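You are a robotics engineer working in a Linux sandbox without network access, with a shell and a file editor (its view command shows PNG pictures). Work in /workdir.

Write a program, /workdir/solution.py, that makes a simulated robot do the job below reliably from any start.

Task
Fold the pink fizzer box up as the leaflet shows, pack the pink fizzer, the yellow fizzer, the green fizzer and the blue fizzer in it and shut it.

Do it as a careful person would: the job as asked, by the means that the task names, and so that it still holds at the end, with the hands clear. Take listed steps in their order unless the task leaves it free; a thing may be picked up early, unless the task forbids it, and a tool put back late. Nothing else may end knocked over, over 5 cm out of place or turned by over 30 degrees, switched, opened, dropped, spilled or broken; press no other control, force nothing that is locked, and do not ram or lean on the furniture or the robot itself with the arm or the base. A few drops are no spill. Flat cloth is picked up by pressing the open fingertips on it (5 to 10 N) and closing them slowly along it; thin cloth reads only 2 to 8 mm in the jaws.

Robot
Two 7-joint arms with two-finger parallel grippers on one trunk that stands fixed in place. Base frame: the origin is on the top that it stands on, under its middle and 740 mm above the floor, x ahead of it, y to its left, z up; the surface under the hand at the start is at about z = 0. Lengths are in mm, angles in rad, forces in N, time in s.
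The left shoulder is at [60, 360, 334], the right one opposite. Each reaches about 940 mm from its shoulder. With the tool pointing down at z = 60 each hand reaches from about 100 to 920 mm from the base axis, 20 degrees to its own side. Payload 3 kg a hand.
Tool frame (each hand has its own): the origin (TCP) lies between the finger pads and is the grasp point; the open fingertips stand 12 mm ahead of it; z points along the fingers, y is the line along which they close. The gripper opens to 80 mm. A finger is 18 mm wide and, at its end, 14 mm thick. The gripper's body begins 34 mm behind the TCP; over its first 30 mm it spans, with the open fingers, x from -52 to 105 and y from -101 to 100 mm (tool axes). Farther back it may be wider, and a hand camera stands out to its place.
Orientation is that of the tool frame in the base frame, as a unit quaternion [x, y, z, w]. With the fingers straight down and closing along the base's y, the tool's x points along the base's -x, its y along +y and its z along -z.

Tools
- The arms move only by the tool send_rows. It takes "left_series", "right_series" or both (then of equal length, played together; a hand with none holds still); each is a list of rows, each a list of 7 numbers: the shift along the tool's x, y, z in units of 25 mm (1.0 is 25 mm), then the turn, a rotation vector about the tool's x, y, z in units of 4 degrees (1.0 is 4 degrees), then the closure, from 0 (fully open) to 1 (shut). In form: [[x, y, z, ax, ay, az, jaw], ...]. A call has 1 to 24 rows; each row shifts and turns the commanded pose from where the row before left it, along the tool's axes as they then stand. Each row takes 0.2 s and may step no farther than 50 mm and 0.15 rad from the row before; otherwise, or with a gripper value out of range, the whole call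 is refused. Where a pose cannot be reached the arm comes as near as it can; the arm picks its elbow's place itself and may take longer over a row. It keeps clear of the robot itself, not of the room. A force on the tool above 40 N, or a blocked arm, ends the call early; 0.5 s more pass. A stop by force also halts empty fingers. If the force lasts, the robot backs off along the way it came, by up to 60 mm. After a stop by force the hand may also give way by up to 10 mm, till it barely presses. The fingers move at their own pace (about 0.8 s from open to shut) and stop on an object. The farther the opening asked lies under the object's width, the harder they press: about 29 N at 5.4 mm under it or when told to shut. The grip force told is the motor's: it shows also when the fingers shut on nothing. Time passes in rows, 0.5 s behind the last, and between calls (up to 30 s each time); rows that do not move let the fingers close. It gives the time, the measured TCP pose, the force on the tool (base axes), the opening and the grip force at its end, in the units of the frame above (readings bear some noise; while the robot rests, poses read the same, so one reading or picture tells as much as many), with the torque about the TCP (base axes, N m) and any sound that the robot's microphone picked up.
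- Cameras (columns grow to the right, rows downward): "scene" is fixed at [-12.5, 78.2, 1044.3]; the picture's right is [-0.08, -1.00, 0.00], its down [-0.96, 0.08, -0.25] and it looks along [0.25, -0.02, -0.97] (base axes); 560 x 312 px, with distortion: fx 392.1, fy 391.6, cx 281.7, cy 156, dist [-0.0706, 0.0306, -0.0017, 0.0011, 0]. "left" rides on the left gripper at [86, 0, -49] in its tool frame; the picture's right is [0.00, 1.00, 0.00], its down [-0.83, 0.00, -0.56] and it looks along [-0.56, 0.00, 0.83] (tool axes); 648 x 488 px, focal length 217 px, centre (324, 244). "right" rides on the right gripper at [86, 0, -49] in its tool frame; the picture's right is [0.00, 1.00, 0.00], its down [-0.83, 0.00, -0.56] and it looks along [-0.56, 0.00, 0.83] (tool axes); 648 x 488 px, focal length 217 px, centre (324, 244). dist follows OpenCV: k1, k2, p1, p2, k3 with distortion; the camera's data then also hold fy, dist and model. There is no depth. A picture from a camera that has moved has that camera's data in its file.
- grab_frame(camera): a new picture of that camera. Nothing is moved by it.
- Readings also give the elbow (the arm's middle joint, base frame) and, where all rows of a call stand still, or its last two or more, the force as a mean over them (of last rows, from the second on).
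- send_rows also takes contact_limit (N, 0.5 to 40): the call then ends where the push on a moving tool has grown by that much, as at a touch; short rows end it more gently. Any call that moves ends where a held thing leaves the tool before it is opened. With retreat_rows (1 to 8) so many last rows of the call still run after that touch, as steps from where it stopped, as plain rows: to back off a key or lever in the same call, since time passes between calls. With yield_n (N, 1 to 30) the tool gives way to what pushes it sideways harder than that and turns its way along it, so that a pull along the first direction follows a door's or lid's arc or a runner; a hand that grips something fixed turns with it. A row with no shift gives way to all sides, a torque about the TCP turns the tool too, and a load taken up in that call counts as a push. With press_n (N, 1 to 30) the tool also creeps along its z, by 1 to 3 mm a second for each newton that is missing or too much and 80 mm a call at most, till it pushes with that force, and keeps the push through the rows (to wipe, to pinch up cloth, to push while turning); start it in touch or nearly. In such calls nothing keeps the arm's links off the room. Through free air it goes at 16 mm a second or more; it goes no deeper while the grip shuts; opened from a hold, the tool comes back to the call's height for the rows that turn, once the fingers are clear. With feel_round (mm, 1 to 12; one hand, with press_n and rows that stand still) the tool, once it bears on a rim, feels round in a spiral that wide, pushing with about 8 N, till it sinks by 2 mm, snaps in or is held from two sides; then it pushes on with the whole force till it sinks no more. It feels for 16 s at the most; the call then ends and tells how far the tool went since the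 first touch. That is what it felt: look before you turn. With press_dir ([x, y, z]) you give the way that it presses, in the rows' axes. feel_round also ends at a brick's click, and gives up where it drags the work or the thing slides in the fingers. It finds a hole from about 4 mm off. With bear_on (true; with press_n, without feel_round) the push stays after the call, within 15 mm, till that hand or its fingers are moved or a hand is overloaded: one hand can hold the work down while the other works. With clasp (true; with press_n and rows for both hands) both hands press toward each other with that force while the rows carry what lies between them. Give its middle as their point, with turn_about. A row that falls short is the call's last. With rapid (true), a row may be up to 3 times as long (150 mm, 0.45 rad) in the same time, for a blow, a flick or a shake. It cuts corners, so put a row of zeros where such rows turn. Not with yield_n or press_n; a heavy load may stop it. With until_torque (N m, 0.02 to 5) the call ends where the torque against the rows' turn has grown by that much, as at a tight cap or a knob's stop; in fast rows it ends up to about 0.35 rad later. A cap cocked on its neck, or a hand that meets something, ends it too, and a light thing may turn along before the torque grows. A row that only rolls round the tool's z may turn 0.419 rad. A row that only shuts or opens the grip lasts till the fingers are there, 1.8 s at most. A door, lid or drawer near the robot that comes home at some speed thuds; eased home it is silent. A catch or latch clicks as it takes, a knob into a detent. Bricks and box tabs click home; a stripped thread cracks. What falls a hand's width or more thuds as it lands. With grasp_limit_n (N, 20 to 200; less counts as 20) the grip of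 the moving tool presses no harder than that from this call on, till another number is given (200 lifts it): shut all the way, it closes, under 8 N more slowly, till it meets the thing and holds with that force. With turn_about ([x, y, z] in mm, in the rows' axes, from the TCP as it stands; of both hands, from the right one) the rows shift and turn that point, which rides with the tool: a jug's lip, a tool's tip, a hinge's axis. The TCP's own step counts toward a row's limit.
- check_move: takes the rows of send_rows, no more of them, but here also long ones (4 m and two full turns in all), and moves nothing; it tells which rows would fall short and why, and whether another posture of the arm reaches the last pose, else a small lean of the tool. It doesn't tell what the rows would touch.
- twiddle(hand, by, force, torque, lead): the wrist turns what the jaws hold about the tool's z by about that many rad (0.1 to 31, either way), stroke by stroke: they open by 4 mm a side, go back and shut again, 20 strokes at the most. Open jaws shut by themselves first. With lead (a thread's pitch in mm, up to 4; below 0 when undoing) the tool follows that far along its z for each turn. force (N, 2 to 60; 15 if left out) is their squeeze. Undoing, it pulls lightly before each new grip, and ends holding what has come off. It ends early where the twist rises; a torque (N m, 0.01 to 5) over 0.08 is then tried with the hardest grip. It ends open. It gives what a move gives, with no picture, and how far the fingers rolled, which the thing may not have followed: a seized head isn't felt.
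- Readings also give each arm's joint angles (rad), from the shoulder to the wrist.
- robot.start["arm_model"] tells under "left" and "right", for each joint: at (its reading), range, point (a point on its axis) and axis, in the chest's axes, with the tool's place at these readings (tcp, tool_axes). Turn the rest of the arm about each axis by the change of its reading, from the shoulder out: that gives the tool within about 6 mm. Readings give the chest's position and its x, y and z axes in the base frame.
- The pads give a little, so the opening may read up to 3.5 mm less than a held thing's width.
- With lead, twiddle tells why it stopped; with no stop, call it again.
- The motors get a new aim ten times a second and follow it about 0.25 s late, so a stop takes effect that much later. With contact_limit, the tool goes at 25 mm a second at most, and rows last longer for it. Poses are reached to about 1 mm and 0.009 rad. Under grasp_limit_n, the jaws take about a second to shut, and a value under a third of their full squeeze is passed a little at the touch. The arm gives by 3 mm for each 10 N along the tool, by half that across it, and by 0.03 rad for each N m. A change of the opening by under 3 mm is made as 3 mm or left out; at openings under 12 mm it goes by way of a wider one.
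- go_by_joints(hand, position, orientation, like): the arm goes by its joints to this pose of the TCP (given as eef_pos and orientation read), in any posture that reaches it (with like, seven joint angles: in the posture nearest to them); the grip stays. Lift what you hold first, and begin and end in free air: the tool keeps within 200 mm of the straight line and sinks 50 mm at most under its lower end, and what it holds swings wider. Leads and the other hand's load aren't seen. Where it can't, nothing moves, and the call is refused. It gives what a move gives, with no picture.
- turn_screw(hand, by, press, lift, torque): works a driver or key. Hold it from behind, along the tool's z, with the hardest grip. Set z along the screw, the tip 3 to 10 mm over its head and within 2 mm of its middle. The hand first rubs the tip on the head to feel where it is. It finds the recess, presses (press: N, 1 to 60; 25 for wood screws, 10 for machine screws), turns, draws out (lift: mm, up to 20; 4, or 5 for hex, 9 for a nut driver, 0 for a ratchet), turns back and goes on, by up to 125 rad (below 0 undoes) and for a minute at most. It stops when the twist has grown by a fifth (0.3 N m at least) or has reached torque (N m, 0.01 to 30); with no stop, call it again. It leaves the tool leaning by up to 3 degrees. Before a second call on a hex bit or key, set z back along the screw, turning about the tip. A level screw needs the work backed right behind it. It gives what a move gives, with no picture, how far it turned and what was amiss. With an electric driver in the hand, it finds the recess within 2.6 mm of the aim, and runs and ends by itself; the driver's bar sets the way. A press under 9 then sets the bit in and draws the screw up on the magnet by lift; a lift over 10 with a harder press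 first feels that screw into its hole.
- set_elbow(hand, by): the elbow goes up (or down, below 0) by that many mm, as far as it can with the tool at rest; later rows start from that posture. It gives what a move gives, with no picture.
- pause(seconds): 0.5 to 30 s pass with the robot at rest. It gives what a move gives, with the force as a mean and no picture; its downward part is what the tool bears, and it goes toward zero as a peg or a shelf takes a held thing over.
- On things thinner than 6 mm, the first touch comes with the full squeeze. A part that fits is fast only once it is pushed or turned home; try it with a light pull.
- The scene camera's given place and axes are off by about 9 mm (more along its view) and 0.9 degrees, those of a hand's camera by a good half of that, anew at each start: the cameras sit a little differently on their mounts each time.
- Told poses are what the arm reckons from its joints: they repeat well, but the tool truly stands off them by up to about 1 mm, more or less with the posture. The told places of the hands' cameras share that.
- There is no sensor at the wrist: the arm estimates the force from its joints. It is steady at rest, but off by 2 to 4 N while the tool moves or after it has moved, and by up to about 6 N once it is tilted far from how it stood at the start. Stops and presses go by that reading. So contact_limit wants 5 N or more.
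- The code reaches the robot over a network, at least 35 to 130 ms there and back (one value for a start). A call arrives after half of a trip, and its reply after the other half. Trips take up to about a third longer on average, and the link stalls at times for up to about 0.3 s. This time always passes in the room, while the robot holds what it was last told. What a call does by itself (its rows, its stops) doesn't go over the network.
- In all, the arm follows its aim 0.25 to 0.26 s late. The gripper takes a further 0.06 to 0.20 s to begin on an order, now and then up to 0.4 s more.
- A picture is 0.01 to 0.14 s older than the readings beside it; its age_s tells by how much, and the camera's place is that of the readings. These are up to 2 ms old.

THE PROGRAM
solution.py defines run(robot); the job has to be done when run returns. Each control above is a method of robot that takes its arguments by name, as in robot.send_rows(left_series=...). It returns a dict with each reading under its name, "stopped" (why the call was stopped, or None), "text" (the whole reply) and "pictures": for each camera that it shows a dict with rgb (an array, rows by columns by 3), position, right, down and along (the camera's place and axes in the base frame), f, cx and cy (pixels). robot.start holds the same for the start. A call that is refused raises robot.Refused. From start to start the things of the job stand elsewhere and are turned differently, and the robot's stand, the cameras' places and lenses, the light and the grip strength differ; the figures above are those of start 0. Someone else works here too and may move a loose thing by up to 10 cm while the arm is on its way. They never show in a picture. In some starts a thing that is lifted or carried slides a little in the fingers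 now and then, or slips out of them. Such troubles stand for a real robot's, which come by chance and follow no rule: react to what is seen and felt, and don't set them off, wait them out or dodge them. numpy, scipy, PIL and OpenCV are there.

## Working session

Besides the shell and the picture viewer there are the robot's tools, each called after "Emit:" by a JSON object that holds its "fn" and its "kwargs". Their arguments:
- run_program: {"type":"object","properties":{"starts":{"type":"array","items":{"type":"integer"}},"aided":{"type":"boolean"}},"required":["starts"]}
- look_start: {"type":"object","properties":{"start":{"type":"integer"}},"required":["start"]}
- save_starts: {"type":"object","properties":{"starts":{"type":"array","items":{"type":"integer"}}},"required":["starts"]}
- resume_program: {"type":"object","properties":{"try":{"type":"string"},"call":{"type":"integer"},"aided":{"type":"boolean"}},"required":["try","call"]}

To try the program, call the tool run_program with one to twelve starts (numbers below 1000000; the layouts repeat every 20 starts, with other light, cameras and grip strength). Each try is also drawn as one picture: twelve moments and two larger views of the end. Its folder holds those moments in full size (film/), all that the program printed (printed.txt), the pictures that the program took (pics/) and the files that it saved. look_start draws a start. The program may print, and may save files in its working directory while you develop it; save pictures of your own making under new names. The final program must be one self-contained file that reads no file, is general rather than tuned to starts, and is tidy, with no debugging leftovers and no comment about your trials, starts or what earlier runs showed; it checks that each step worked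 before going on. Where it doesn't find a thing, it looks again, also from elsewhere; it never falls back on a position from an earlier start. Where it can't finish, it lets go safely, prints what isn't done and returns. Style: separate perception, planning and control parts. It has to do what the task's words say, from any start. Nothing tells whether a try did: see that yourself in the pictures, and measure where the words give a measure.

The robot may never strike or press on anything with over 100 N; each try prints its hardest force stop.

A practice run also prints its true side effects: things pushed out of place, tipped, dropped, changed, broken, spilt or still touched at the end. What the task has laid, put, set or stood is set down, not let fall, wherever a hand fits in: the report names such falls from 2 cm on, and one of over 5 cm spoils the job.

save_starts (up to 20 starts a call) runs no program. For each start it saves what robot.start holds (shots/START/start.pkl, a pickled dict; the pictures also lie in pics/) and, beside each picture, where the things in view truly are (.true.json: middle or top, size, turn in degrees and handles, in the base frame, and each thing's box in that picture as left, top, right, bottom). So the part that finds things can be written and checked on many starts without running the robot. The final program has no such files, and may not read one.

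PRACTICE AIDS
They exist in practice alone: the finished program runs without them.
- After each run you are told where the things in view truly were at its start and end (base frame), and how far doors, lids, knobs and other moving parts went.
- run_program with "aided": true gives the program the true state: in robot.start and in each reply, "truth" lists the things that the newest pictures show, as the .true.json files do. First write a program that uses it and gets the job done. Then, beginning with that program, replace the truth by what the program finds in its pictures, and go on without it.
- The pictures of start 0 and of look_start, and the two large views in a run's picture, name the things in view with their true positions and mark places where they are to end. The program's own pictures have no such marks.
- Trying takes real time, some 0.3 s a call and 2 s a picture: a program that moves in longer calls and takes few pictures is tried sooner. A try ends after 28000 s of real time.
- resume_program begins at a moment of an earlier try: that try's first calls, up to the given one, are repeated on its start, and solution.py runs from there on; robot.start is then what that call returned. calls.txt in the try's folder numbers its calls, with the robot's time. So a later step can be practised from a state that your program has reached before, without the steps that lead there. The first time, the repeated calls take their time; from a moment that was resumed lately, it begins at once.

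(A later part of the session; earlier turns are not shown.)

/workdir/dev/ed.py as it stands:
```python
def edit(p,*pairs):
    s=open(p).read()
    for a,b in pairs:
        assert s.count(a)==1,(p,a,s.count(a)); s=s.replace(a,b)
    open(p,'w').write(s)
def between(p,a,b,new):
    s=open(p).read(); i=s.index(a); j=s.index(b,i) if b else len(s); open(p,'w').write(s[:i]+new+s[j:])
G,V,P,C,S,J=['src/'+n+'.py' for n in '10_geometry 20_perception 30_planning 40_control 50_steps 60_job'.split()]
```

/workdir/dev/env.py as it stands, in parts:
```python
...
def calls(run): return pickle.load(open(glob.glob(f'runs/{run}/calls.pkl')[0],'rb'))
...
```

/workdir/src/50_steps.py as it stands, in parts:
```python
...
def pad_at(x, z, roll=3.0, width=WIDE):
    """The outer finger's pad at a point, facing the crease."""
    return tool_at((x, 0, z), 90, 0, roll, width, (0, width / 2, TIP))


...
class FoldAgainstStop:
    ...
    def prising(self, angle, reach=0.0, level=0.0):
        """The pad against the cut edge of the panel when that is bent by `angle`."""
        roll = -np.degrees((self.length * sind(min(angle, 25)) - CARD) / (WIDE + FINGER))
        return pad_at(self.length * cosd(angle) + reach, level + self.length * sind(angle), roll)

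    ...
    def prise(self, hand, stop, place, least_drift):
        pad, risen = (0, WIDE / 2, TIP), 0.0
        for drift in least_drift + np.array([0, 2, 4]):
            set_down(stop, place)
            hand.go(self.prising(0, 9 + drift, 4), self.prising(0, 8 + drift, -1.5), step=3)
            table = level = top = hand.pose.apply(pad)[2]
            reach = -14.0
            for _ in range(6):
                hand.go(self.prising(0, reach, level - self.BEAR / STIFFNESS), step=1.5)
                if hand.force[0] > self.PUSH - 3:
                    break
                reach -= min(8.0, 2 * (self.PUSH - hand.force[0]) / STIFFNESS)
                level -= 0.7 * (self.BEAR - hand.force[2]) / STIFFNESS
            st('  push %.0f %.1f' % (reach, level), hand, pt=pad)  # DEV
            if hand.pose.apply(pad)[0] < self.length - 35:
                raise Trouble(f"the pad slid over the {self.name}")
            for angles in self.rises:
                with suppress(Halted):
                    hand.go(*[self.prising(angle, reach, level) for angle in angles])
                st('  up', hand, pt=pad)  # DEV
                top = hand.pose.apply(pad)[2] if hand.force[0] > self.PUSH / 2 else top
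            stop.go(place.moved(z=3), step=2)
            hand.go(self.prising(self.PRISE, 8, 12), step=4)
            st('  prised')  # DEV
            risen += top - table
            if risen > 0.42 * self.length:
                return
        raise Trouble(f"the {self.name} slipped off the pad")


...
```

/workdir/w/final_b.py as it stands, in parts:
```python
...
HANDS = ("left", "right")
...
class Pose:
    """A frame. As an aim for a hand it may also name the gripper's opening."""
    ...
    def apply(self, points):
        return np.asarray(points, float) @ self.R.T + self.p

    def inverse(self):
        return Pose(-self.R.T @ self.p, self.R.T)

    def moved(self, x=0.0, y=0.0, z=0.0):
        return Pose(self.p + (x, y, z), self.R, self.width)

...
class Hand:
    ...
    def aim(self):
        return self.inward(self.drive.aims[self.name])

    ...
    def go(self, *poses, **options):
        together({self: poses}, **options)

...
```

Emit:
{"fn": "run_program", "kwargs": {"starts": [161,162,145,110,113,133], "aided": true}}

```text
start 161: the program ran to its end; ended at 990 s after 484 calls; force stops 0; side effects: none; picture: runs/124_start161/film.png
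truly, at the start (base frame, mm): pink fizzer box middle [313.0, -117.0, 2.0], turned 25.0 degrees; pink fizzer middle [204.0, 296.0, 13.0], turned -60.0 degrees; yellow fizzer middle [242.0, 231.0, 13.0], turned -60.0 degrees; green fizzer middle [269.0, 335.0, 13.0], turned -60.0 degrees; blue fizzer middle [308.0, 269.0, 13.0], turned -60.0 degrees; fizzer box leaflet middle [572.0, 153.0, 133.0], turned -87.0 degrees; pink fizzer box right side middle [407.0, -73.0, 2.0], turned to 0.0 degrees (shut 90.0, open 0.0); pink fizzer box right lid wing middle [316.0, 94.0, 2.0], turned to 0.0 degrees (shut 90.0, open 0.0); pink fizzer box right front ear middle [448.0, -161.0, 2.0], turned to -0.0 degrees (shut 90.0, open 0.0); fizzer tray middle [256.0, 283.0, 6.0], turned -60.0 degrees; pink fizzer box back wall middle [272.0, -31.0, 2.0], turned to -0.0 degrees (shut 90.0, open 0.0); pink fizzer box lid middle [233.0, 51.0, 2.0], turned to 0.0 degrees (shut 90.0, open 0.0)
truly, at the end (base frame, mm): pink fizzer box middle [374.0, -31.0, 2.0], turned -168.0 degrees; pink fizzer middle [204.0, 296.0, 13.0], turned -60.0 degrees; pink fizzer box inside top [375.0, -33.0, 3.0], turned -168.0 degrees; yellow fizzer middle [242.0, 231.0, 13.0], turned -60.0 degrees; green fizzer middle [269.0, 335.0, 13.0], turned -60.0 degrees; blue fizzer middle [308.0, 269.0, 13.0], turned -60.0 degrees; pink fizzer box wall top middle [359.0, 38.0, 45.0], turned to 86.7 degrees (shut 90.0, open 0.0); pink fizzer box right lid wing middle [339.0, -232.0, 18.0], turned to 88.4 degrees (shut 90.0, open 0.0); pink fizzer box front wall middle [359.0, 42.0, 23.0], turned to 89.3 degrees (shut 90.0, open 0.0); pink fizzer box inner wall middle [360.0, 35.0, 24.0], turned to 92.4 degrees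 (shut 90.0, open 0.0); pink fizzer box lid flap middle [430.0, -288.0, 17.0], turned to 61.5 degrees (shut 90.0, open 0.0); pink fizzer box lid middle [414.0, -213.0, 2.0], turned to 0.0 degrees (shut 90.0, open 0.0); pink fizzer box left lid wing middle [490.0, -199.0, 18.0], turned to 87.1 degrees (shut 90.0, open 0.0); pink fizzer box right back ear middle [334.0, -114.0, 23.0], turned to 86.4 degrees (shut 90.0, open 0.0); pink fizzer box left back ear middle [445.0, -88.0, 23.0], turned to 89.9 degrees (shut 90.0, open 0.0); pink fizzer box back wall middle [395.0, -125.0, 2.0], turned to -0.0 degrees (shut 90.0, open 0.0)
truly, parts that move: pink fizzer box right side turns from 90 (shut) to 0 (open) degrees: 0 at the start, 0 to 140.5 on the way, 89.8 at the end; pink fizzer box right lid wing turns from 90 (shut) to 0 (open) degrees: 0 at the start, 0 to 149 on the way, 88.4 at the end; pink fizzer box right front ear turns from 90 (shut) to 0 (open) degrees: -0 at the start, -9 to 145.9 on the way, 89.5 at the end; pink fizzer box back wall turns from 90 (shut) to 0 (open) degrees: -0 at the start, -0.9 to 0.6 on the way, -0 at the end; pink fizzer box lid turns from 90 (shut) to 0 (open) degrees: 0 at the start, -0.2 to 0.6 on the way, 0 at the end; pink fizzer box inner wall turns from 90 (shut) to 0 (open) degrees: 0 at the start, 0 to 108.9 on the way, 92.4 at the end; pink fizzer box wall top turns from 90 (shut) to 0 (open) degrees: -0 at the start, -0 to 98.2 on the way, 86.7 at the end; pink fizzer box front wall turns from 90 (shut) to 0 (open) degrees: -0 at the start, -0.1 to 90.7 on the way, 89.3 at the end
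Stopped, because practice ends here. Not done: the fizzers are not all packed; the lid is not shut.

start 162: the program ran to its end; ended at 1004 s after 490 calls; force stops 1, the hardest at 40 N; side effects: none; picture: runs/124_start162/film.png
truly, at the start (base frame, mm): pink fizzer box middle [314.0, -41.0, 2.0], turned -126.0 degrees; pink fizzer middle [286.0, 306.0, 13.0], turned 44.0 degrees; yellow fizzer middle [340.0, 359.0, 13.0], turned 44.0 degrees; green fizzer middle [233.0, 361.0, 13.0], turned 44.0 degrees; blue fizzer middle [288.0, 414.0, 13.0], turned 44.0 degrees; fizzer box leaflet middle [592.0, 205.0, 133.0], turned -92.0 degrees; pink fizzer box left back ear middle [451.0, -14.0, 2.0], turned to 0.0 degrees (shut 90.0, open 0.0); pink fizzer box left lid wing middle [521.0, -77.0, 2.0], turned to 0.0 degrees (shut 90.0, open 0.0); pink fizzer box left side middle [375.0, 42.0, 2.0], turned to 0.0 degrees (shut 90.0, open 0.0); pink fizzer box back wall middle [391.0, -97.0, 2.0], turned to -0.0 degrees (shut 90.0, open 0.0); pink fizzer box lid middle [464.0, -151.0, 2.0], turned to 0.0 degrees (shut 90.0, open 0.0); pink fizzer box left front ear middle [296.0, 100.0, 2.0], turned to -0.0 degrees (shut 90.0, open 0.0); pink fizzer box lid flap middle [534.0, -202.0, 2.0], turned to 0.0 degrees (shut 90.0, open 0.0)
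truly, at the end (base frame, mm): pink fizzer box middle [376.0, -55.0, 2.0], turned -166.0 degrees; pink fizzer middle [286.0, 306.0, 13.0], turned 44.0 degrees; pink fizzer box inside top [377.0, -57.0, 3.0], turned -166.0 degrees; yellow fizzer middle [340.0, 359.0, 13.0], turned 44.0 degrees; green fizzer middle [233.0, 361.0, 13.0], turned 44.0 degrees; blue fizzer middle [288.0, 414.0, 13.0], turned 44.0 degrees; pink fizzer box wall top middle [359.0, 14.0, 45.0], turned to 86.8 degrees (shut 90.0, open 0.0); pink fizzer box right lid wing middle [346.0, -257.0, 18.0], turned to 89.4 degrees (shut 90.0, open 0.0); pink fizzer box right back ear middle [337.0, -139.0, 23.0], turned to 86.7 degrees (shut 90.0, open 0.0); pink fizzer box lid middle [420.0, -236.0, 2.0], turned to 0.0 degrees (shut 90.0, open 0.0); pink fizzer box left lid wing middle [497.0, -220.0, 18.0], turned to 86.4 degrees (shut 90.0, open 0.0); pink fizzer box front wall middle [359.0, 17.0, 23.0], turned to 89.3 degrees (shut 90.0, open 0.0); pink fizzer box lid flap middle [438.0, -311.0, 17.0], turned to 61.3 degrees (shut 90.0, open 0.0); pink fizzer box left back ear middle [449.0, -111.0, 23.0], turned to 87.4 degrees (shut 90.0, open 0.0); pink fizzer box inner wall middle [360.0, 10.0, 24.0], turned to 92.3 degrees (shut 90.0, open 0.0); pink fizzer box back wall middle [399.0, -148.0, 2.0], turned to -0.0 degrees (shut 90.0, open 0.0)
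truly, parts that move: pink fizzer box left back ear turns from 90 (shut) to 0 (open) degrees: 0 at the start, -12.2 to 147.9 on the way, 87.4 at the end; pink fizzer box left lid wing turns from 90 (shut) to 0 (open) degrees: 0 at the start, 0 to 145.6 on the way, 86.4 at the end; pink fizzer box left side turns from 90 (shut) to 0 (open) degrees: 0 at the start, 0 to 141.9 on the way, 89.6 at the end; pink fizzer box back wall turns from 90 (shut) to 0 (open) degrees: -0 at the start, -0.4 to 0.4 on the way, -0 at the end; pink fizzer box lid turns from 90 (shut) to 0 (open) degrees: 0 at the start, -0.1 to 1.1 on the way, 0 at the end; pink fizzer box left front ear turns from 90 (shut) to 0 (open) degrees: -0 at the start, -11.9 to 144.8 on the way, 89.5 at the end; pink fizzer box lid flap turns from 90 (shut) to 0 (open) degrees: 0 at the start, 0 to 105.1 on the way, 61.3 at the end; pink fizzer box right lid wing turns from 90 (shut) to 0 (open) degrees: 0 at the start, 0 to 150.5 on the way, 89.4 at the end
While folding the left lid wing up: stopped in row 3 (right hand): the force on the tool passed its limit at 40 N (the readings are from after the stop); the commanded pose is now the measured one
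Stopped, because practice ends here. Not done: the fizzers are not all packed; the lid is not shut.

start 145: the program ran to its end; ended at 977 s after 506 calls; force stops 0; side effects: none; picture: runs/124_start145/film.png
truly, at the start (base frame, mm): pink fizzer box middle [275.0, -85.0, 2.0], turned -117.0 degrees; pink fizzer middle [184.0, 283.0, 13.0], turned -51.0 degrees; pink fizzer box inside top [277.0, -86.0, 3.0], turned -117.0 degrees; yellow fizzer middle [233.0, 225.0, 13.0], turned -51.0 degrees; green fizzer middle [243.0, 332.0, 13.0], turned -51.0 degrees; blue fizzer middle [291.0, 273.0, 13.0], turned -51.0 degrees; fizzer box leaflet middle [570.0, 179.0, 133.0], turned -92.0 degrees; pink fizzer box left lid wing middle [486.0, -87.0, 2.0], turned to 0.0 degrees (shut 90.0, open 0.0); fizzer tray middle [238.0, 278.0, 6.0], turned -51.0 degrees; pink fizzer box left back ear middle [407.0, -36.0, 2.0], turned to 0.0 degrees (shut 90.0, open 0.0); pink fizzer box lid middle [441.0, -169.0, 2.0], turned to 0.0 degrees (shut 90.0, open 0.0); pink fizzer box lid flap middle [518.0, -208.0, 2.0], turned to 0.0 degrees (shut 90.0, open 0.0); pink fizzer box left side middle [322.0, 7.0, 2.0], turned to 0.0 degrees (shut 90.0, open 0.0); pink fizzer box back wall middle [361.0, -128.0, 2.0], turned to -0.0 degrees (shut 90.0, open 0.0); pink fizzer box right lid wing middle [401.0, -253.0, 2.0], turned to 0.0 degrees (shut 90.0, open 0.0); pink fizzer box left front ear middle [235.0, 51.0, 2.0], turned to -0.0 degrees (shut 90.0, open 0.0)
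truly, at the end (base frame, mm): pink fizzer box middle [364.0, -67.0, 2.0], turned -171.0 degrees; pink fizzer middle [184.0, 283.0, 13.0], turned -51.0 degrees; pink fizzer box inside top [365.0, -68.0, 3.0], turned -171.0 degrees; yellow fizzer middle [233.0, 225.0, 13.0], turned -51.0 degrees; green fizzer middle [243.0, 332.0, 13.0], turned -51.0 degrees; blue fizzer middle [291.0, 273.0, 13.0], turned -51.0 degrees; pink fizzer box wall top middle [353.0, 3.0, 45.0], turned to 87.3 degrees (shut 90.0, open 0.0); pink fizzer box left lid wing middle [471.0, -241.0, 18.0], turned to 90.5 degrees (shut 90.0, open 0.0); pink fizzer box left back ear middle [433.0, -129.0, 23.0], turned to 86.7 degrees (shut 90.0, open 0.0); pink fizzer box right back ear middle [320.0, -146.0, 23.0], turned to 91.0 degrees (shut 90.0, open 0.0); pink fizzer box right lid wing middle [318.0, -266.0, 18.0], turned to 86.4 degrees (shut 90.0, open 0.0); pink fizzer box lid middle [395.0, -251.0, 2.0], turned to 0.0 degrees (shut 90.0, open 0.0); pink fizzer box back wall middle [380.0, -161.0, 2.0], turned to 0.0 degrees (shut 90.0, open 0.0); pink fizzer box front wall middle [352.0, 7.0, 23.0], turned to 89.3 degrees (shut 90.0, open 0.0); pink fizzer box lid flap middle [408.0, -326.0, 17.0], turned to 62.2 degrees (shut 90.0, open 0.0); pink fizzer box inner wall middle [353.0, -1.0, 24.0], turned to 91.7 degrees (shut 90.0, open 0.0)
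truly, parts that move: pink fizzer box left lid wing turns from 90 (shut) to 0 (open) degrees: 0 at the start, 0 to 152.3 on the way, 90.5 at the end; pink fizzer box left back ear turns from 90 (shut) to 0 (open) degrees: 0 at the start, -9.1 to 146.7 on the way, 86.7 at the end; pink fizzer box lid turns from 90 (shut) to 0 (open) degrees: 0 at the start, -0.1 to 0.9 on the way, 0 at the end; pink fizzer box lid flap turns from 90 (shut) to 0 (open) degrees: 0 at the start, 0 to 106.6 on the way, 62.2 at the end; pink fizzer box left side turns from 90 (shut) to 0 (open) degrees: 0 at the start, -0.1 to 140.4 on the way, 89.7 at the end; pink fizzer box back wall turns from 90 (shut) to 0 (open) degrees: -0 at the start, -0.8 to 0.4 on the way, 0 at the end; pink fizzer box right lid wing turns from 90 (shut) to 0 (open) degrees: 0 at the start, 0 to 145.9 on the way, 86.4 at the end; pink fizzer box left front ear turns from 90 (shut) to 0 (open) degrees: -0 at the start, -8.8 to 143.4 on the way, 89.5 at the end
Stopped, because practice ends here. Not done: the fizzers are not all packed; the lid is not shut.

start 110: the program ran to its end; ended at 876 s after 444 calls; force stops 0; side effects: none; picture: runs/124_start110/film.png
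truly, at the start (base frame, mm): pink fizzer box middle [318.0, -70.0, 2.0], turned -134.0 degrees; pink fizzer middle [304.0, 262.0, 13.0], turned -67.0 degrees; pink fizzer box inside top [319.0, -72.0, 3.0], turned -134.0 degrees; yellow fizzer middle [334.0, 192.0, 13.0], turned -67.0 degrees; green fizzer middle [373.0, 292.0, 13.0], turned -67.0 degrees; blue fizzer middle [403.0, 222.0, 13.0], turned -67.0 degrees; fizzer box leaflet middle [604.0, 176.0, 133.0], turned -90.0 degrees; pink fizzer box left lid wing middle [518.0, -136.0, 2.0], turned to 0.0 degrees (shut 90.0, open 0.0); pink fizzer box left back ear middle [458.0, -63.0, 2.0], turned to 0.0 degrees (shut 90.0, open 0.0); pink fizzer box lid middle [451.0, -201.0, 2.0], turned to 0.0 degrees (shut 90.0, open 0.0); pink fizzer box back wall middle [387.0, -137.0, 2.0], turned to -0.0 degrees (shut 90.0, open 0.0); pink fizzer box left side middle [390.0, 3.0, 2.0], turned to 0.0 degrees (shut 90.0, open 0.0); fizzer tray middle [354.0, 242.0, 6.0], turned -67.0 degrees; pink fizzer box lid flap middle [513.0, -261.0, 2.0], turned to 0.0 degrees (shut 90.0, open 0.0); pink fizzer box right lid wing middle [388.0, -269.0, 2.0], turned to 0.0 degrees (shut 90.0, open 0.0); pink fizzer box left front ear middle [320.0, 72.0, 2.0], turned to -0.0 degrees (shut 90.0, open 0.0)
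truly, at the end (base frame, mm): pink fizzer box middle [378.0, -64.0, 2.0], turned -171.0 degrees; pink fizzer middle [304.0, 262.0, 13.0], turned -67.0 degrees; pink fizzer box inside top [378.0, -66.0, 3.0], turned -171.0 degrees; yellow fizzer middle [334.0, 192.0, 13.0], turned -67.0 degrees; green fizzer middle [373.0, 292.0, 13.0], turned -67.0 degrees; blue fizzer middle [403.0, 222.0, 13.0], turned -67.0 degrees; pink fizzer box wall top middle [367.0, 6.0, 45.0], turned to 88.2 degrees (shut 90.0, open 0.0); pink fizzer box right lid wing middle [332.0, -263.0, 18.0], turned to 86.4 degrees (shut 90.0, open 0.0); pink fizzer box right back ear middle [333.0, -142.0, 23.0], turned to 92.2 degrees (shut 90.0, open 0.0); pink fizzer box left lid wing middle [486.0, -238.0, 18.0], turned to 87.6 degrees (shut 90.0, open 0.0); pink fizzer box left back ear middle [447.0, -126.0, 23.0], turned to 85.5 degrees (shut 90.0, open 0.0); pink fizzer box lid middle [408.0, -248.0, 2.0], turned to 0.0 degrees (shut 90.0, open 0.0); pink fizzer box front wall middle [366.0, 9.0, 23.0], turned to 89.3 degrees (shut 90.0, open 0.0); pink fizzer box back wall middle [394.0, -158.0, 2.0], turned to -0.0 degrees (shut 90.0, open 0.0); pink fizzer box lid flap middle [421.0, -324.0, 17.0], turned to 61.1 degrees (shut 90.0, open 0.0); pink fizzer box inner wall middle [367.0, 2.0, 24.0], turned to 90.9 degrees (shut 90.0, open 0.0)
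truly, parts that move: pink fizzer box left lid wing turns from 90 (shut) to 0 (open) degrees: 0 at the start, 0 to 147.6 on the way, 87.6 at the end; pink fizzer box left back ear turns from 90 (shut) to 0 (open) degrees: 0 at the start, -7 to 145.4 on the way, 85.5 at the end; pink fizzer box lid turns from 90 (shut) to 0 (open) degrees: 0 at the start, -0.1 to 0.5 on the way, 0 at the end; pink fizzer box back wall turns from 90 (shut) to 0 (open) degrees: -0 at the start, -0.9 to 0.3 on the way, -0 at the end; pink fizzer box left side turns from 90 (shut) to 0 (open) degrees: 0 at the start, 0 to 139.4 on the way, 89.6 at the end; pink fizzer box lid flap turns from 90 (shut) to 0 (open) degrees: 0 at the start, 0 to 104.9 on the way, 61.1 at the end; pink fizzer box right lid wing turns from 90 (shut) to 0 (open) degrees: 0 at the start, 0 to 145.9 on the way, 86.4 at the end; pink fizzer box left front ear turns from 90 (shut) to 0 (open) degrees: -0 at the start, -6.7 to 144.3 on the way, 89.5 at the end
Stopped, because practice ends here. Not done: the fizzers are not all packed; the lid is not shut.

start 113: the program ran to its end; ended at 846 s after 427 calls; force stops 0; side effects: none; picture: runs/124_start113/film.png
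truly, at the start (base frame, mm): pink fizzer box middle [327.0, -59.0, 2.0], turned 171.0 degrees; pink fizzer middle [332.0, 333.0, 13.0], turned 94.0 degrees; pink fizzer box inside top [327.0, -61.0, 3.0], turned 171.0 degrees; yellow fizzer middle [327.0, 409.0, 13.0], turned 94.0 degrees; green fizzer middle [256.0, 328.0, 13.0], turned 94.0 degrees; blue fizzer middle [251.0, 404.0, 13.0], turned 94.0 degrees; pink fizzer box left front ear middle [443.0, 22.0, 2.0], turned to -0.0 degrees (shut 90.0, open 0.0); fizzer box leaflet middle [599.0, 249.0, 133.0], turned -88.0 degrees; pink fizzer box inner wall middle [349.0, 84.0, 2.0], turned to 0.0 degrees (shut 90.0, open 0.0); pink fizzer box wall top middle [345.0, 60.0, 2.0], turned to -0.0 degrees (shut 90.0, open 0.0); pink fizzer box front wall middle [341.0, 35.0, 2.0], turned to -0.0 degrees (shut 90.0, open 0.0); pink fizzer box left side middle [429.0, -75.0, 2.0], turned to 0.0 degrees (shut 90.0, open 0.0); pink fizzer box left back ear middle [414.0, -169.0, 2.0], turned to 0.0 degrees (shut 90.0, open 0.0); pink fizzer box right front ear middle [240.0, 53.0, 2.0], turned to -0.0 degrees (shut 90.0, open 0.0); pink fizzer box back wall middle [312.0, -154.0, 2.0], turned to -0.0 degrees (shut 90.0, open 0.0); pink fizzer box right side middle [225.0, -44.0, 2.0], turned to 0.0 degrees (shut 90.0, open 0.0)
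truly, at the end (base frame, mm): pink fizzer box middle [370.0, -62.0, 2.0], turned -169.0 degrees; pink fizzer middle [332.0, 333.0, 13.0], turned 94.0 degrees; pink fizzer box inside top [370.0, -63.0, 3.0], turned -169.0 degrees; yellow fizzer middle [327.0, 409.0, 13.0], turned 94.0 degrees; green fizzer middle [256.0, 328.0, 13.0], turned 94.0 degrees; blue fizzer middle [251.0, 404.0, 13.0], turned 94.0 degrees; pink fizzer box wall top middle [357.0, 8.0, 45.0], turned to 88.1 degrees (shut 90.0, open 0.0); pink fizzer box left lid wing middle [481.0, -233.0, 18.0], turned to 91.4 degrees (shut 90.0, open 0.0); pink fizzer box right lid wing middle [328.0, -262.0, 18.0], turned to 85.4 degrees (shut 90.0, open 0.0); pink fizzer box right back ear middle [327.0, -142.0, 23.0], turned to 90.9 degrees (shut 90.0, open 0.0); pink fizzer box left back ear middle [439.0, -120.0, 23.0], turned to 92.5 degrees (shut 90.0, open 0.0); pink fizzer box lid middle [405.0, -245.0, 2.0], turned to 0.0 degrees (shut 90.0, open 0.0); pink fizzer box front wall middle [356.0, 11.0, 23.0], turned to 89.3 degrees (shut 90.0, open 0.0); pink fizzer box lid flap middle [419.0, -320.0, 17.0], turned to 61.6 degrees (shut 90.0, open 0.0); pink fizzer box back wall middle [388.0, -156.0, 2.0], turned to 0.0 degrees (shut 90.0, open 0.0); pink fizzer box inner wall middle [358.0, 4.0, 24.0], turned to 90.9 degrees (shut 90.0, open 0.0)
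truly, parts that move: pink fizzer box left front ear turns from 90 (shut) to 0 (open) degrees: -0 at the start, -8.4 to 144.2 on the way, 89.5 at the end; pink fizzer box inner wall turns from 90 (shut) to 0 (open) degrees: 0 at the start, 0 to 108.5 on the way, 90.9 at the end; pink fizzer box wall top turns from 90 (shut) to 0 (open) degrees: -0 at the start, -0.1 to 98.2 on the way, 88.1 at the end; pink fizzer box front wall turns from 90 (shut) to 0 (open) degrees: -0 at the start, -0 to 90.8 on the way, 89.3 at the end; pink fizzer box left side turns from 90 (shut) to 0 (open) degrees: 0 at the start, 0 to 140.2 on the way, 89.7 at the end; pink fizzer box left back ear turns from 90 (shut) to 0 (open) degrees: 0 at the start, -8.7 to 156.4 on the way, 92.5 at the end; pink fizzer box right front ear turns from 90 (shut) to 0 (open) degrees: -0 at the start, -2 to 144 on the way, 89.5 at the end; pink fizzer box back wall turns from 90 (shut) to 0 (open) degrees: -0 at the start, -1.3 to 0.4 on the way, 0 at the end
Stopped, because practice ends here. Not done: the fizzers are not all packed; the lid is not shut.

start 133: the program ran to its end; ended at 967 s after 468 calls; force stops 0; side effects: none; picture: runs/124_start133/film.png
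truly, at the start (base frame, mm): pink fizzer box middle [327.0, -59.0, 2.0], turned 171.0 degrees; pink fizzer middle [332.0, 333.0, 13.0], turned 94.0 degrees; pink fizzer box inside top [327.0, -61.0, 3.0], turned 171.0 degrees; yellow fizzer middle [327.0, 409.0, 13.0], turned 94.0 degrees; green fizzer middle [256.0, 328.0, 13.0], turned 94.0 degrees; blue fizzer middle [251.0, 404.0, 13.0], turned 94.0 degrees; fizzer box leaflet middle [599.0, 249.0, 133.0], turned -88.0 degrees; pink fizzer box left front ear middle [443.0, 22.0, 2.0], turned to -0.0 degrees (shut 90.0, open 0.0); fizzer tray middle [292.0, 368.0, 6.0], turned 94.0 degrees; pink fizzer box left side middle [429.0, -75.0, 2.0], turned to 0.0 degrees (shut 90.0, open 0.0); pink fizzer box inner wall middle [349.0, 84.0, 2.0], turned to 0.0 degrees (shut 90.0, open 0.0); pink fizzer box wall top middle [345.0, 60.0, 2.0], turned to -0.0 degrees (shut 90.0, open 0.0); pink fizzer box front wall middle [341.0, 35.0, 2.0], turned to -0.0 degrees (shut 90.0, open 0.0); pink fizzer box left back ear middle [414.0, -169.0, 2.0], turned to 0.0 degrees (shut 90.0, open 0.0); pink fizzer box back wall middle [312.0, -154.0, 2.0], turned to -0.0 degrees (shut 90.0, open 0.0); pink fizzer box right front ear middle [240.0, 53.0, 2.0], turned to -0.0 degrees (shut 90.0, open 0.0)
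truly, at the end (base frame, mm): pink fizzer box middle [364.0, -35.0, 2.0], turned -169.0 degrees; pink fizzer middle [332.0, 333.0, 13.0], turned 94.0 degrees; pink fizzer box inside top [364.0, -37.0, 3.0], turned -169.0 degrees; yellow fizzer middle [327.0, 409.0, 13.0], turned 94.0 degrees; green fizzer middle [256.0, 328.0, 13.0], turned 94.0 degrees; blue fizzer middle [251.0, 404.0, 13.0], turned 94.0 degrees; pink fizzer box wall top middle [350.0, 34.0, 45.0], turned to 87.1 degrees (shut 90.0, open 0.0); pink fizzer box front wall middle [349.0, 38.0, 23.0], turned to 89.3 degrees (shut 90.0, open 0.0); pink fizzer box left lid wing middle [475.0, -206.0, 18.0], turned to 94.0 degrees (shut 90.0, open 0.0); pink fizzer box right lid wing middle [326.0, -235.0, 18.0], turned to 93.6 degrees (shut 90.0, open 0.0); pink fizzer box lid flap middle [415.0, -293.0, 17.0], turned to 63.1 degrees (shut 90.0, open 0.0); pink fizzer box inner wall middle [351.0, 31.0, 24.0], turned to 92.0 degrees (shut 90.0, open 0.0); pink fizzer box lid middle [400.0, -218.0, 2.0], turned to 0.1 degrees (shut 90.0, open 0.0); pink fizzer box right back ear middle [321.0, -117.0, 23.0], turned to 87.3 degrees (shut 90.0, open 0.0); pink fizzer box left back ear middle [434.0, -93.0, 23.0], turned to 91.6 degrees (shut 90.0, open 0.0); pink fizzer box back wall middle [382.0, -129.0, 2.0], turned to -0.0 degrees (shut 90.0, open 0.0)
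truly, parts that move: pink fizzer box left front ear turns from 90 (shut) to 0 (open) degrees: -0 at the start, -7.5 to 145.4 on the way, 89.5 at the end; pink fizzer box left side turns from 90 (shut) to 0 (open) degrees: 0 at the start, 0 to 139.8 on the way, 89.6 at the end; pink fizzer box inner wall turns from 90 (shut) to 0 (open) degrees: 0 at the start, 0 to 109.4 on the way, 92 at the end; pink fizzer box wall top turns from 90 (shut) to 0 (open) degrees: -0 at the start, -0 to 98.3 on the way, 87.1 at the end; pink fizzer box front wall turns from 90 (shut) to 0 (open) degrees: -0 at the start, -0 to 91.3 on the way, 89.3 at the end; pink fizzer box left back ear turns from 90 (shut) to 0 (open) degrees: 0 at the start, -7.8 to 155 on the way, 91.6 at the end; pink fizzer box back wall turns from 90 (shut) to 0 (open) degrees: -0 at the start, -0.6 to 0.3 on the way, -0 at the end; pink fizzer box right front ear turns from 90 (shut) to 0 (open) degrees: -0 at the start, -0 to 144 on the way, 89.5 at the end
Stopped, because practice ends here. Not done: the fizzers are not all packed; the lid is not shut.
```

```bash
cd /workdir; for r in runs/124*; do echo $r; awk '/== folding the (left|right) lid wing/{p=1} /== folding the lid flap|== raising|== drag|== shov/{p=0} p' $r/log.txt | grep -v "stayed\|slide\|gap\|head pan\|resync\|^seen" | cut -c1-84 | sed 's/box=.*//' | head -34; done
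```

```text
runs/124_start110
== folding the right lid wing up  lc rc
  push -28 3.4 l[19.3  2.3  1.7] w80 F[25  0  6] 
  up l[15.5  1.9 16.6] w80 F[23  2  5] Rw=26 Lw=2 
  prised Rw=9 
  fold l[18.4  1.3 17.2] w43 F[13  2  1] r[96.5  0.9  1.3] w77 F[15  2  4] Rw=34 box
== folding the left lid wing up  rc lc
  push -35 -0.1 r[ 9.8 -1.9  1.1] w80 F[26  1  3] Rw=16 
  up r[ 5.3 -2.  17.2] w80 F[22 -2  4] Rw=18 Lw=28 
  prised Rw=13 Lw=10 
  fold r[-23.6  -0.2  12.8] w40 F[3 1 4] l[95.9  0.3  3.1] w79 F[3 1 1] Lw=148 
== folding the right lid wing up  la- ra
  fold l[-24.5   0.7  14.3] w40 F[1 2 6] r[14.8  0.4  6.8] w60 F[6 3 3] Rw=146 Lw=13
runs/124_start113
== folding the left lid wing up  rc lc
  push -25 0.8 r[20.5 -1.2  1.8] w80 F[28  0  5] Lw=2 
  up r[15.6 -1.5 19.1] w80 F[23 -1  7] Lw=31
  prised Lw=11 
  fold r[15.4 -0.5 20.7] w41 F[10 -3  1] l[97.7  0.2  1.4] w78 F[13 -1  5] Lw=43 box
== folding the right lid wing up  lc rc
  push -36 2.3 l[11.6  2.2  1. ] w80 F[26 -1  6] Lw=29 
  up l[ 8.7  1.  12.5] w80 F[23  1  4] Rw=20 Lw=31 
  prised Rw=7 Lw=19 
  push -39 2.4 l[10.5  2.   1.9] w80 F[27 -1  6] Rw=9 Lw=29 
  up l[ 6.3  0.9 13.7] w80 F[22  1  3] Rw=30 Lw=32 
  prised Rw=14 Lw=19 
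  fold l[-23.7   1.   13.8] w40 F[1 1 5] r[95.6  0.6  3.4] w79 F[4 0 0] Rw=144 Lw=21
== folding the left lid wing up  rc- la
  fold r[-23.8   0.4  13.4] w40 F[ 1 -2  3] l[13.7  0.3  5.3] w60 F[3 2 0] Rw=101 Lw
runs/124_start133
== folding the left lid wing up  rc lc
  push -27 -0.6 r[19.   1.4  2.4] w80 F[26  0  2] Lw=3 
  up r[ 5.5  0.2 13.7] w79 F[5 0 3] Lw=6 
  prised 
  push -26 0.6 r[19.1 -0.   2.7] w80 F[27 -1  2] Lw=9 
  up r[12.8 -0.1 19.4] w80 F[20 -4  7] Lw=40 
  prised Lw=19 
  fold r[14.6 -0.3 19.7] w41 F[ 7 -1  0] l[96.1  0.2  1.1] w78 F[ 9 -1  4] Rw=2 Lw=4
== folding the right lid wing up  lc rc
  push -40 1.7 l[8.4 1.1 1. ] w80 F[27 -2  7] Lw=36 
  up l[ 6.4  0.9 10. ] w80 F[25 -2  2] Rw=17 Lw=38 
  prised Rw=6 Lw=22 
  push -42 1.4 l[8.  1.7 1.5] w80 F[27  0  6] Lw=36 
  up l[ 5.8  1.1 10. ] w80 F[23  1  4] Rw=21 Lw=38 
  prised Rw=9 Lw=22 
  fold l[-23.4   1.8  14.1] w40 F[1 1 4] r[96.3  0.2  3.9] w79 F[4 0 1] Rw=138 Lw=26
== folding the left lid wing up  ra+ la
  fold r[-22.9   0.6  13.2] w40 F[1 1 4] l[12.2  0.   4.8] w60 F[2 1 0] Rw=82 Lw=158
== folding the right lid wing up  la- ra
  fold l[-25.2   0.3  13.4] w40 F[-1  3  3] r[11.9  0.5  5.5] w60 F[ 1 -1 -1] Rw=157
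runs/124_start145
== folding the right lid wing up  lc rc
  push -25 1.2 l[21.7  1.9  0.7] w80 F[27 -1  6] 
  up l[17.3  1.1 16.6] w80 F[22  1  4] Rw=28 
  prised Rw=9 
  fold l[18.   1.5 19.9] w41 F[12  0  2] r[97.2 -1.3  1.5] w78 F[14 -1  3] Rw=38 box
== folding the left lid wing up  ra lc
  push -30 0.5 r[14.5 -1.1  1.4] w80 F[25  0  5] Rs=90 Rw=18 Lw=2 
  up r[ 9.9 -1.1 15.9] w80 F[21 -2  2] Rw=20 Lw=27 
  prised Rw=16 Lw=12 
  fold r[-24.4  -0.1  12.1] w39 F[1 0 6] l[94.7  0.3  3.1] w79 F[4 1 1] Lw=152 
== folding the right lid wing up  lc- ra
  fold l[-24.6   1.4  14.5] w40 F[2 2 4] r[14.6 -0.3  6. ] w60 F[5 1 4] Rw=146 Lw=12
runs/124_start161
== folding the left lid wing up  rc lc
  push -26 0.5 r[20.3 -1.6  1.7] w80 F[29  0  6] 
  up r[15.4 -2.1 18.2] w80 F[23 -1  7] Lw=30 
  prised Lw=10 
  fold r[16.6 -1.4 20.5] w41 F[10  0  1] l[97.7  0.7  1.2] w78 F[13 -1  6] Lw=41 box
== folding the right lid wing up  lc rc
  push -34 2.7 l[12.4  1.6  1.3] w80 F[26 -2  5] Lw=27 
  up l[ 0.3  0.4 13.5] w80 F[2 0 0] Rw=2 Lw=17 
  prised
  push -35 4.3 l[14.   2.7  1.1] w80 F[27  0  6] Lw=25 
  up l[ 8.9  1.8 16.4] w80 F[21  0  5] Rw=29 Lw=28 
  prised Rw=12 Lw=18 
  fold l[-24.3   1.   12.9] w40 F[3 0 6] r[95.8  0.8  4.1] w79 F[ 3 -1  0] Rw=149 Lw
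== folding the left lid wing up  rc+ la
  fold r[-23.    0.4  13.5] w40 F[1 2 4] l[14.   1.2  6.2] w60 F[6 1 3] Rw=125 Lw=14
runs/124_start162
== folding the right lid wing up  lc rc
  push -29 1.8 l[19.5  2.2  0.6] w80 F[27 -1  7] 
  up l[16.3  1.4 15. ] w80 F[24 -3  6] Rw=25 
  prised Rw=8 
  push -27 1.1 l[21.9  2.2  0.3] w80 F[26  0  6] 
  up l[15.6  2.1 17.1] w80 F[21  0  8] Rw=38
  prised Rw=19 Lw=2 
  fold l[17.4  0.4 17.8] w42 F[8 1 1] r[95.5  0.7  1.7] w77 F[13 -2  2] Rw=43 
== folding the left lid wing up  rc lc
  push -33 -0.1 r[11.7  0.2  2.4] w80 F[27 -4  2] Rw=25 
  up r[ 5.7 -0.4 17.5] w80 F[23 -2  4] Rw=28 Lw=29 
   HALT n=390 stopped in row 3 (right hand): the force on the tool passed its limit 
   TROUBLE stopped in row 3 (right hand): the force on the tool passed 
== folding the left lid wing up  rc lc
  push -32 0.6 r[12.6 -0.9  2.1] w80 F[26 -1  5] Rw=26 Lw=12 
  up r[ 5.8 -0.8 16.8] w80 F[17  0  4] Rw=28 Lw=40 
  prised Rw=20 Lw=19 
  fold r[-23.    0.7  13. ] w40 F[ 5 -1  5] l[96.6  0.6  3.4] w79 F[6 0 2] Rw=22 Lw=
== folding the right lid wing up  la- ra
  fold l[-24.1   0.3  13.5] w40 F[2 0 3] r[14.4  0.8  6.5] w60 F[ 5 -2  2] Rw=150 Lw
```

```bash
cd /workdir; grep -n "n=390" -B5 -A5 runs/124_start162/log.txt | cut -c1-170; grep -n "def calls" -A4 dev/env.py; grep -n "CALLS\|calls.pkl" dev/*.py | cut -c1-260 | head; awk '$1>=384 && $1<=392' runs/124_start162/calls.txt | cut -c1-200; cat dev/gaps.py
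```

```text
126-== folding the left lid wing up  rc lc
127-   gap 39 l m0.90 room 48 r m0.33 room inf
128-   stayed [ 1.8 -0.6 -0.4] 0.98
129-  push -33 -0.1 r[11.7  0.2  2.4] w80 F[27 -4  2] Rw=25 box=344,-14,2/174/0
130-  up r[ 5.7 -0.4 17.5] w80 F[23 -2  4] Rw=28 Lw=29 box=342,-14,2/174/0
131:   HALT n=390 stopped in row 3 (right hand): the force on the tool passed its limit at 40 N (the readings are from [ 0  1 -1] [ 1 -1 -2]
132-   TROUBLE stopped in row 3 (right hand): the force on the tool passed 
133-seen n=398 0.99 (355,-9,177) Lw=4 | err [ 0.1 -1.  -0. ] Lw-6
134-== folding the left lid wing up  rc lc
135-   gap 12 l m0.94 room 40 r m0.43 room inf
136-   stayed [-0.2  0.1  0.1] 0.98
43:def calls(run): return pickle.load(open(glob.glob(f'runs/{run}/calls.pkl')[0],'rb'))
44-def find(run,n):
45-    L=[l.split() for l in open(f'runs/{run}/calls.txt')]; return sum('grab' not in ' '.join(l) for l in L if l[0].isdigit() and 0<int(l[0])<=n)-1
46-def show(run,n,a=-2,b=2):
47-    C=calls(run); P,_=world(int(run.split('start')[1])%20); i0=find(run,n)
dev/env.py:43:def calls(run): return pickle.load(open(glob.glob(f'runs/{run}/calls.pkl')[0],'rb'))
dev/gaps.py:3:P,b=world(s); C=pickle.load(open(d+'/calls.pkl','rb'))
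dev/shim.py:7:CALLS=[]; NC=[0]; TRUTH={}; LOOKS=[]; SHOWN={}
dev/shim.py:33:        note(s.reading); CALLS.append((('rows' if 'left_series' in kw or 'right_series' in kw else 'other'),kw,s.postures(),{h:(s.pose(h).p,s.pose(h).R) for h in HANDS},{h:s.force(h) for h in HANDS},NC[0]))
dev/tail.py:5:    pickle.dump(CALLS,open('calls.pkl','wb'))
384 756.9 s send_rows
385 758.7 s send_rows
386 760.6 s send_rows
387 761.6 s send_rows
388 766.2 s send_rows
389 767.2 s send_rows
390 768.4 s send_rows
391 769.3 s send_rows
392 771.0 s send_rows
exec(open('dev/env.py').read())
d=glob.glob('runs/%s*'%sys.argv[1])[0]; s=int(d.split('start')[1])%20
P,b=world(s); C=pickle.load(open(d+'/calls.pkl','rb'))
np.set_printoptions(precision=2)
for i in range(int(sys.argv[2]),min(len(C),int(sys.argv[3]))):
    k,kw,q,p=C[i]; S={h:P.arms[h].spheres(q[h]) for h in HANDS}
    G=np.linalg.norm(S['left'][:,None]-S['right'],axis=2)-Arm.RADII[:,None]-Arm.RADII
    print(i,k,'gap %.0f'%G.min(),*np.unravel_index(G.argmin(),G.shape),*[(p[h][0].round().astype(int).tolist(),q[h].round(2).tolist()) for h in HANDS])
```

```bash
cd /workdir; cat > dev/t3.py <<'P'
exec(open('dev/env.py').read())
np.set_printoptions(precision=1,suppress=True,linewidth=200)
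run=sys.argv[1]; a,b=int(sys.argv[2]),int(sys.argv[3])
def gap(p):
    L,R=[Pose(*p[h]) for h in HANDS]; out=[]
    for A,B in((L,R),(R,L)):
        pts=np.array([(x,y,z) for x in np.linspace(-25,25,3) for y in(-101,100) for z in np.linspace(-34,-110,8)])
        q=B.inverse().apply(A.apply(pts)); d=np.max(np.stack([abs(q[:,0])-32,abs(q[:,1])-100.5,abs(q[:,2]+72)-38]),0); out.append(d.min())
    return min(out)
for k,kw,q,p,F,n in calls(run):
    if a<=n<=b:
        print(n,{x:(len(v),np.sum(np.array(v)[:,:3],0)*25) for x,v in kw.items() if 'series' in x},*[(h[0],p[h][0],F[h]) for h in HANDS],'gap %.1f'%gap(p))
P
python3 dev/t3.py 124_start162 383 392 | sed 's/array//g'; echo; python3 dev/t3.py 124_start162 405 418 | sed 's/array//g'
```

```text
383 {'right_series': (6, ([-0. ,  3.5, 15.6]))} ('l', ([ 176.5, -197. ,   15.4]), ([-1.3,  0.8,  1.9])) ('r', ([ 428. , -220.4,   14. ]), ([-0.1, -2.4,  8.4])) gap 52.4
384 {'right_series': (15, ([-0. , 22. , -0.1]))} ('l', ([ 174.2, -197.2,   15.5]), ([-6.5,  1.9,  2.9])) ('r', ([ 408.4, -218.2,   14. ]), ([10.9, -1.5,  4. ])) gap 34.8
385 {'right_series': (6, ([0. , 8. , 0.3]))} ('l', ([ 171.3, -197.6,   16.2]), ([-11.2,   3.1,   4.3])) ('r', ([ 403.2, -217.8,   14.3]), ([16.6, -3.8,  1. ])) gap 32.4
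386 {'right_series': (6, ([-0. ,  8. ,  1.1]))} ('l', ([ 168.9, -197.8,   17.1]), ([-17.2,   4.4,   6.3])) ('r', ([ 397.9, -217.4,   14.8]), ([23.7, -5.9,  3.6])) gap 29.3
387 {'right_series': (2, ([0. , 3. , 0.2]))} ('l', ([ 167.8, -198. ,   17.3]), ([-19.7,   4.2,   7.7])) ('r', ([ 395.7, -217.4,   14.9]), ([26.3, -6.2,  1.8])) gap 27.9
388 {'right_series': (14, ([ -0. ,   4.4, -10. ]))} ('l', ([ 167.3, -198.5,   18.7]), ([-21.3,   4. ,   9.6])) ('r', ([ 388.3, -217.3,   23.9]), ([23.1, -3.9,  4. ])) gap 6.0
389 {'left_series': (2, ([ 0. , -0.1, -3. ]))} ('l', ([ 168.5, -198.5,   21.6]), ([-19.8,   3.4,  11.3])) ('r', ([ 388.3, -217.3,   24. ]), ([23. , -3.9,  4.6])) gap 4.9
390 {'right_series': (11, ([  0. , -40.3, -11.3]))} ('l', ([ 177.7, -196.6,   18.5]), ([ 0.2,  0.6, -0.7])) ('r', ([ 387.7, -217.5,   23.5]), ([ 1.4, -1.2, -2. ])) gap -1.9
391 {'left_series': (1, ([0., 0., 0.])), 'right_series': (1, ([0., 0., 0.]))} ('l', ([ 177.3, -196.8,   18.7]), ([ 0.4,  0.3, -0.4])) ('r', ([ 388. , -217.5,   23.5]), ([ 1.5, -1.1, -2.1])) gap -1.6
392 {'left_series': (3, ([  0.2,  -0. , -56.5])), 'right_series': (3, ([ -0.1,  -6.1, -51.1]))} ('l', ([ 176.7, -196.3,   73.9]), ([-0.2, -0.1, -1.9])) ('r', ([ 387.5, -217.1,   74.4]), ([ 3.3, -1.7,  0.8])) gap -1.9

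405 {'left_series': (10, ([-0. , 14.2, 13.8]))} ('l', ([ 177.1, -202.3,   15.1]), ([-1.2, -0.9,  0.3])) ('r', ([ 432.8, -210.7,   27.1]), ([ 1.8, -1.6,  0.1])) gap 55.2
406 {'right_series': (6, ([-0. ,  3.5, 15.6]))} ('l', ([ 177.2, -202.3,   15. ]), ([-1.1, -0.8,  0.2])) ('r', ([ 430. , -210.6,   14. ]), ([ 5.3, -3.2,  5.6])) gap 52.8
407 {'right_series': (15, ([ 0. , 22. , -0.1]))} ('l', ([ 174.4, -202.5,   15.7]), ([-7.2, -0.9,  1.4])) ('r', ([ 409.5, -210.2,   14.5]), ([11.9, -1.9,  1.6])) gap 35.0
408 {'right_series': (6, ([0. , 8. , 0.9]))} ('l', ([ 171.8, -202.5,   16.1]), ([-11.5,  -1.2,   3.3])) ('r', ([ 404.5, -210.2,   14.5]), ([18.8, -3. ,  7.3])) gap 32.5
409 {'right_series': (5, ([-0. ,  7. , -0.7]))} ('l', ([ 169.4, -203. ,   17.1]), ([-16.2,  -1.7,   5.9])) ('r', ([ 399.4, -210.3,   14.4]), ([24.1, -0.9,  2.3])) gap 29.7
410 {'right_series': (3, ([-0. ,  3. ,  0.6]))} ('l', ([ 168.6, -203.1,   17.8]), ([-17.5,  -0.4,   6.9])) ('r', ([ 397.8, -210.3,   14.5]), ([25.5, -1.4,  4.9])) gap 28.8
411 {'right_series': (14, ([ -0. ,   4.4, -10. ]))} ('l', ([ 168.3, -203.5,   18.3]), ([-17.7,  -1.8,   7.3])) ('r', ([ 389.7, -210.1,   23.5]), ([16.6, -0.2,  4.5])) gap 6.3
412 {'left_series': (2, ([ 0. , -0.1, -3. ]))} ('l', ([ 169.5, -203.5,   20.8]), ([-16.1,   1.3,   7.1])) ('r', ([ 389.4, -210. ,   23.9]), ([16.1, -0.5,  4.2])) gap 4.7
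413 {'right_series': (11, ([  0. , -39.3, -10.7]))} ('l', ([ 177.3, -201.9,   18. ]), ([-0.4, -1. ,  1.1])) ('r', ([ 422.2, -210.3,   37.8]), ([ 0.3, -2.8, -2. ])) gap 29.8
414 {'left_series': (10, ([-0. ,  0.1,  3. ]))} ('l', ([ 177.3, -202. ,   15. ]), ([-1.6, -0.3,  1.1])) ('r', ([ 422. , -210.3,   37.8]), ([ 0.4, -2.8, -1.9])) gap 29.3
415 {'right_series': (12, ([  0. , -27.2,  21.2]))} ('l', ([ 177.2, -202. ,   15.2]), ([-1.7, -0.3,  1.3])) ('r', ([ 448.6, -211. ,   17.5]), ([ 1. , -1.9, -0.4])) gap 72.5
416 {'right_series': (24, ([ -0. ,  59.5, -10.8]))} ('l', ([ 174.4, -202.4,   15.5]), ([-6.4,  0. ,  2.2])) ('r', ([ 390. , -209.4,   36.7]), ([ 6.5, -1.4,  6.2])) gap 25.7
417 {'right_series': (2, ([-0. ,  0.2,  6.1]))} ('l', ([ 174.6, -202.4,   15.5]), ([-6.2,  0.2,  2.2])) ('r', ([ 387.5, -208.7,   31.4]), ([ 4.3, -2. ,  6.9])) gap 24.9
418 {} ('l', ([ 174.8, -202.3,   15.4]), ([-5.6,  0.3,  2.1])) ('r', ([ 387.4, -208.5,   31. ]), ([ 4.5, -1.3,  5.4])) gap 24.8
```

```bash
cd /workdir; python3 - <<'P'
exec(open('dev/ed.py').read())
edit(S,
("""            hand.go(self.prising(self.PRISE, 8, 12), step=4)
""","""            upright = pad_at(*hand.aim.apply(pad)[::2], roll=0)     # out of the stop's way as that springs back
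            hand.go(upright.moved(x=6), self.prising(self.PRISE, 8, 12), step=4)
"""))
P
grep "^seen" runs/124_start162/log.txt | cut -c1-60 | sed -n 12,24p; sh dev/wx 121_start162 348 "pass"
```

```text
seen n=233 0.99 (322,-163,189) Ls=80 LFe=85 | err [ 0.6 -1.3
seen n=256 0.97 (321,-163,189) fw=31 Ls=85 | err [-0.2 -0.7 
seen n=273 0.99 (345,-196,177) | err [ 0.  -0.6  0. ]
seen n=324 0.98 (344,-198,177) fw=90 wt=92 iw=92 Rs=90 RFe=9
seen n=341 0.99 (352,-17,177) | err [ 0.8 -0.8  0.2]
seen n=375 0.99 (365,-16,174) Rw=21 | err [-0.2 -0.1 -0.4]
seen n=398 0.99 (355,-9,177) Lw=4 | err [ 0.1 -1.  -0. ] Lw-
seen n=426 0.99 (349,-7,177) Lw=88 | err [-0.  -0.7 -0.1]
seen n=446 0.98 (352,-7,177) Rw=91 | err [ 0.  -0.2 -0.5]
seen n=463 0.99 (375,-56,193) | err [ 0.6 -0.2 -0.4]
seen n=489 0.99 (376,-56,193) fl=62 | err [ 0.5 -1.1 -0.4]
```

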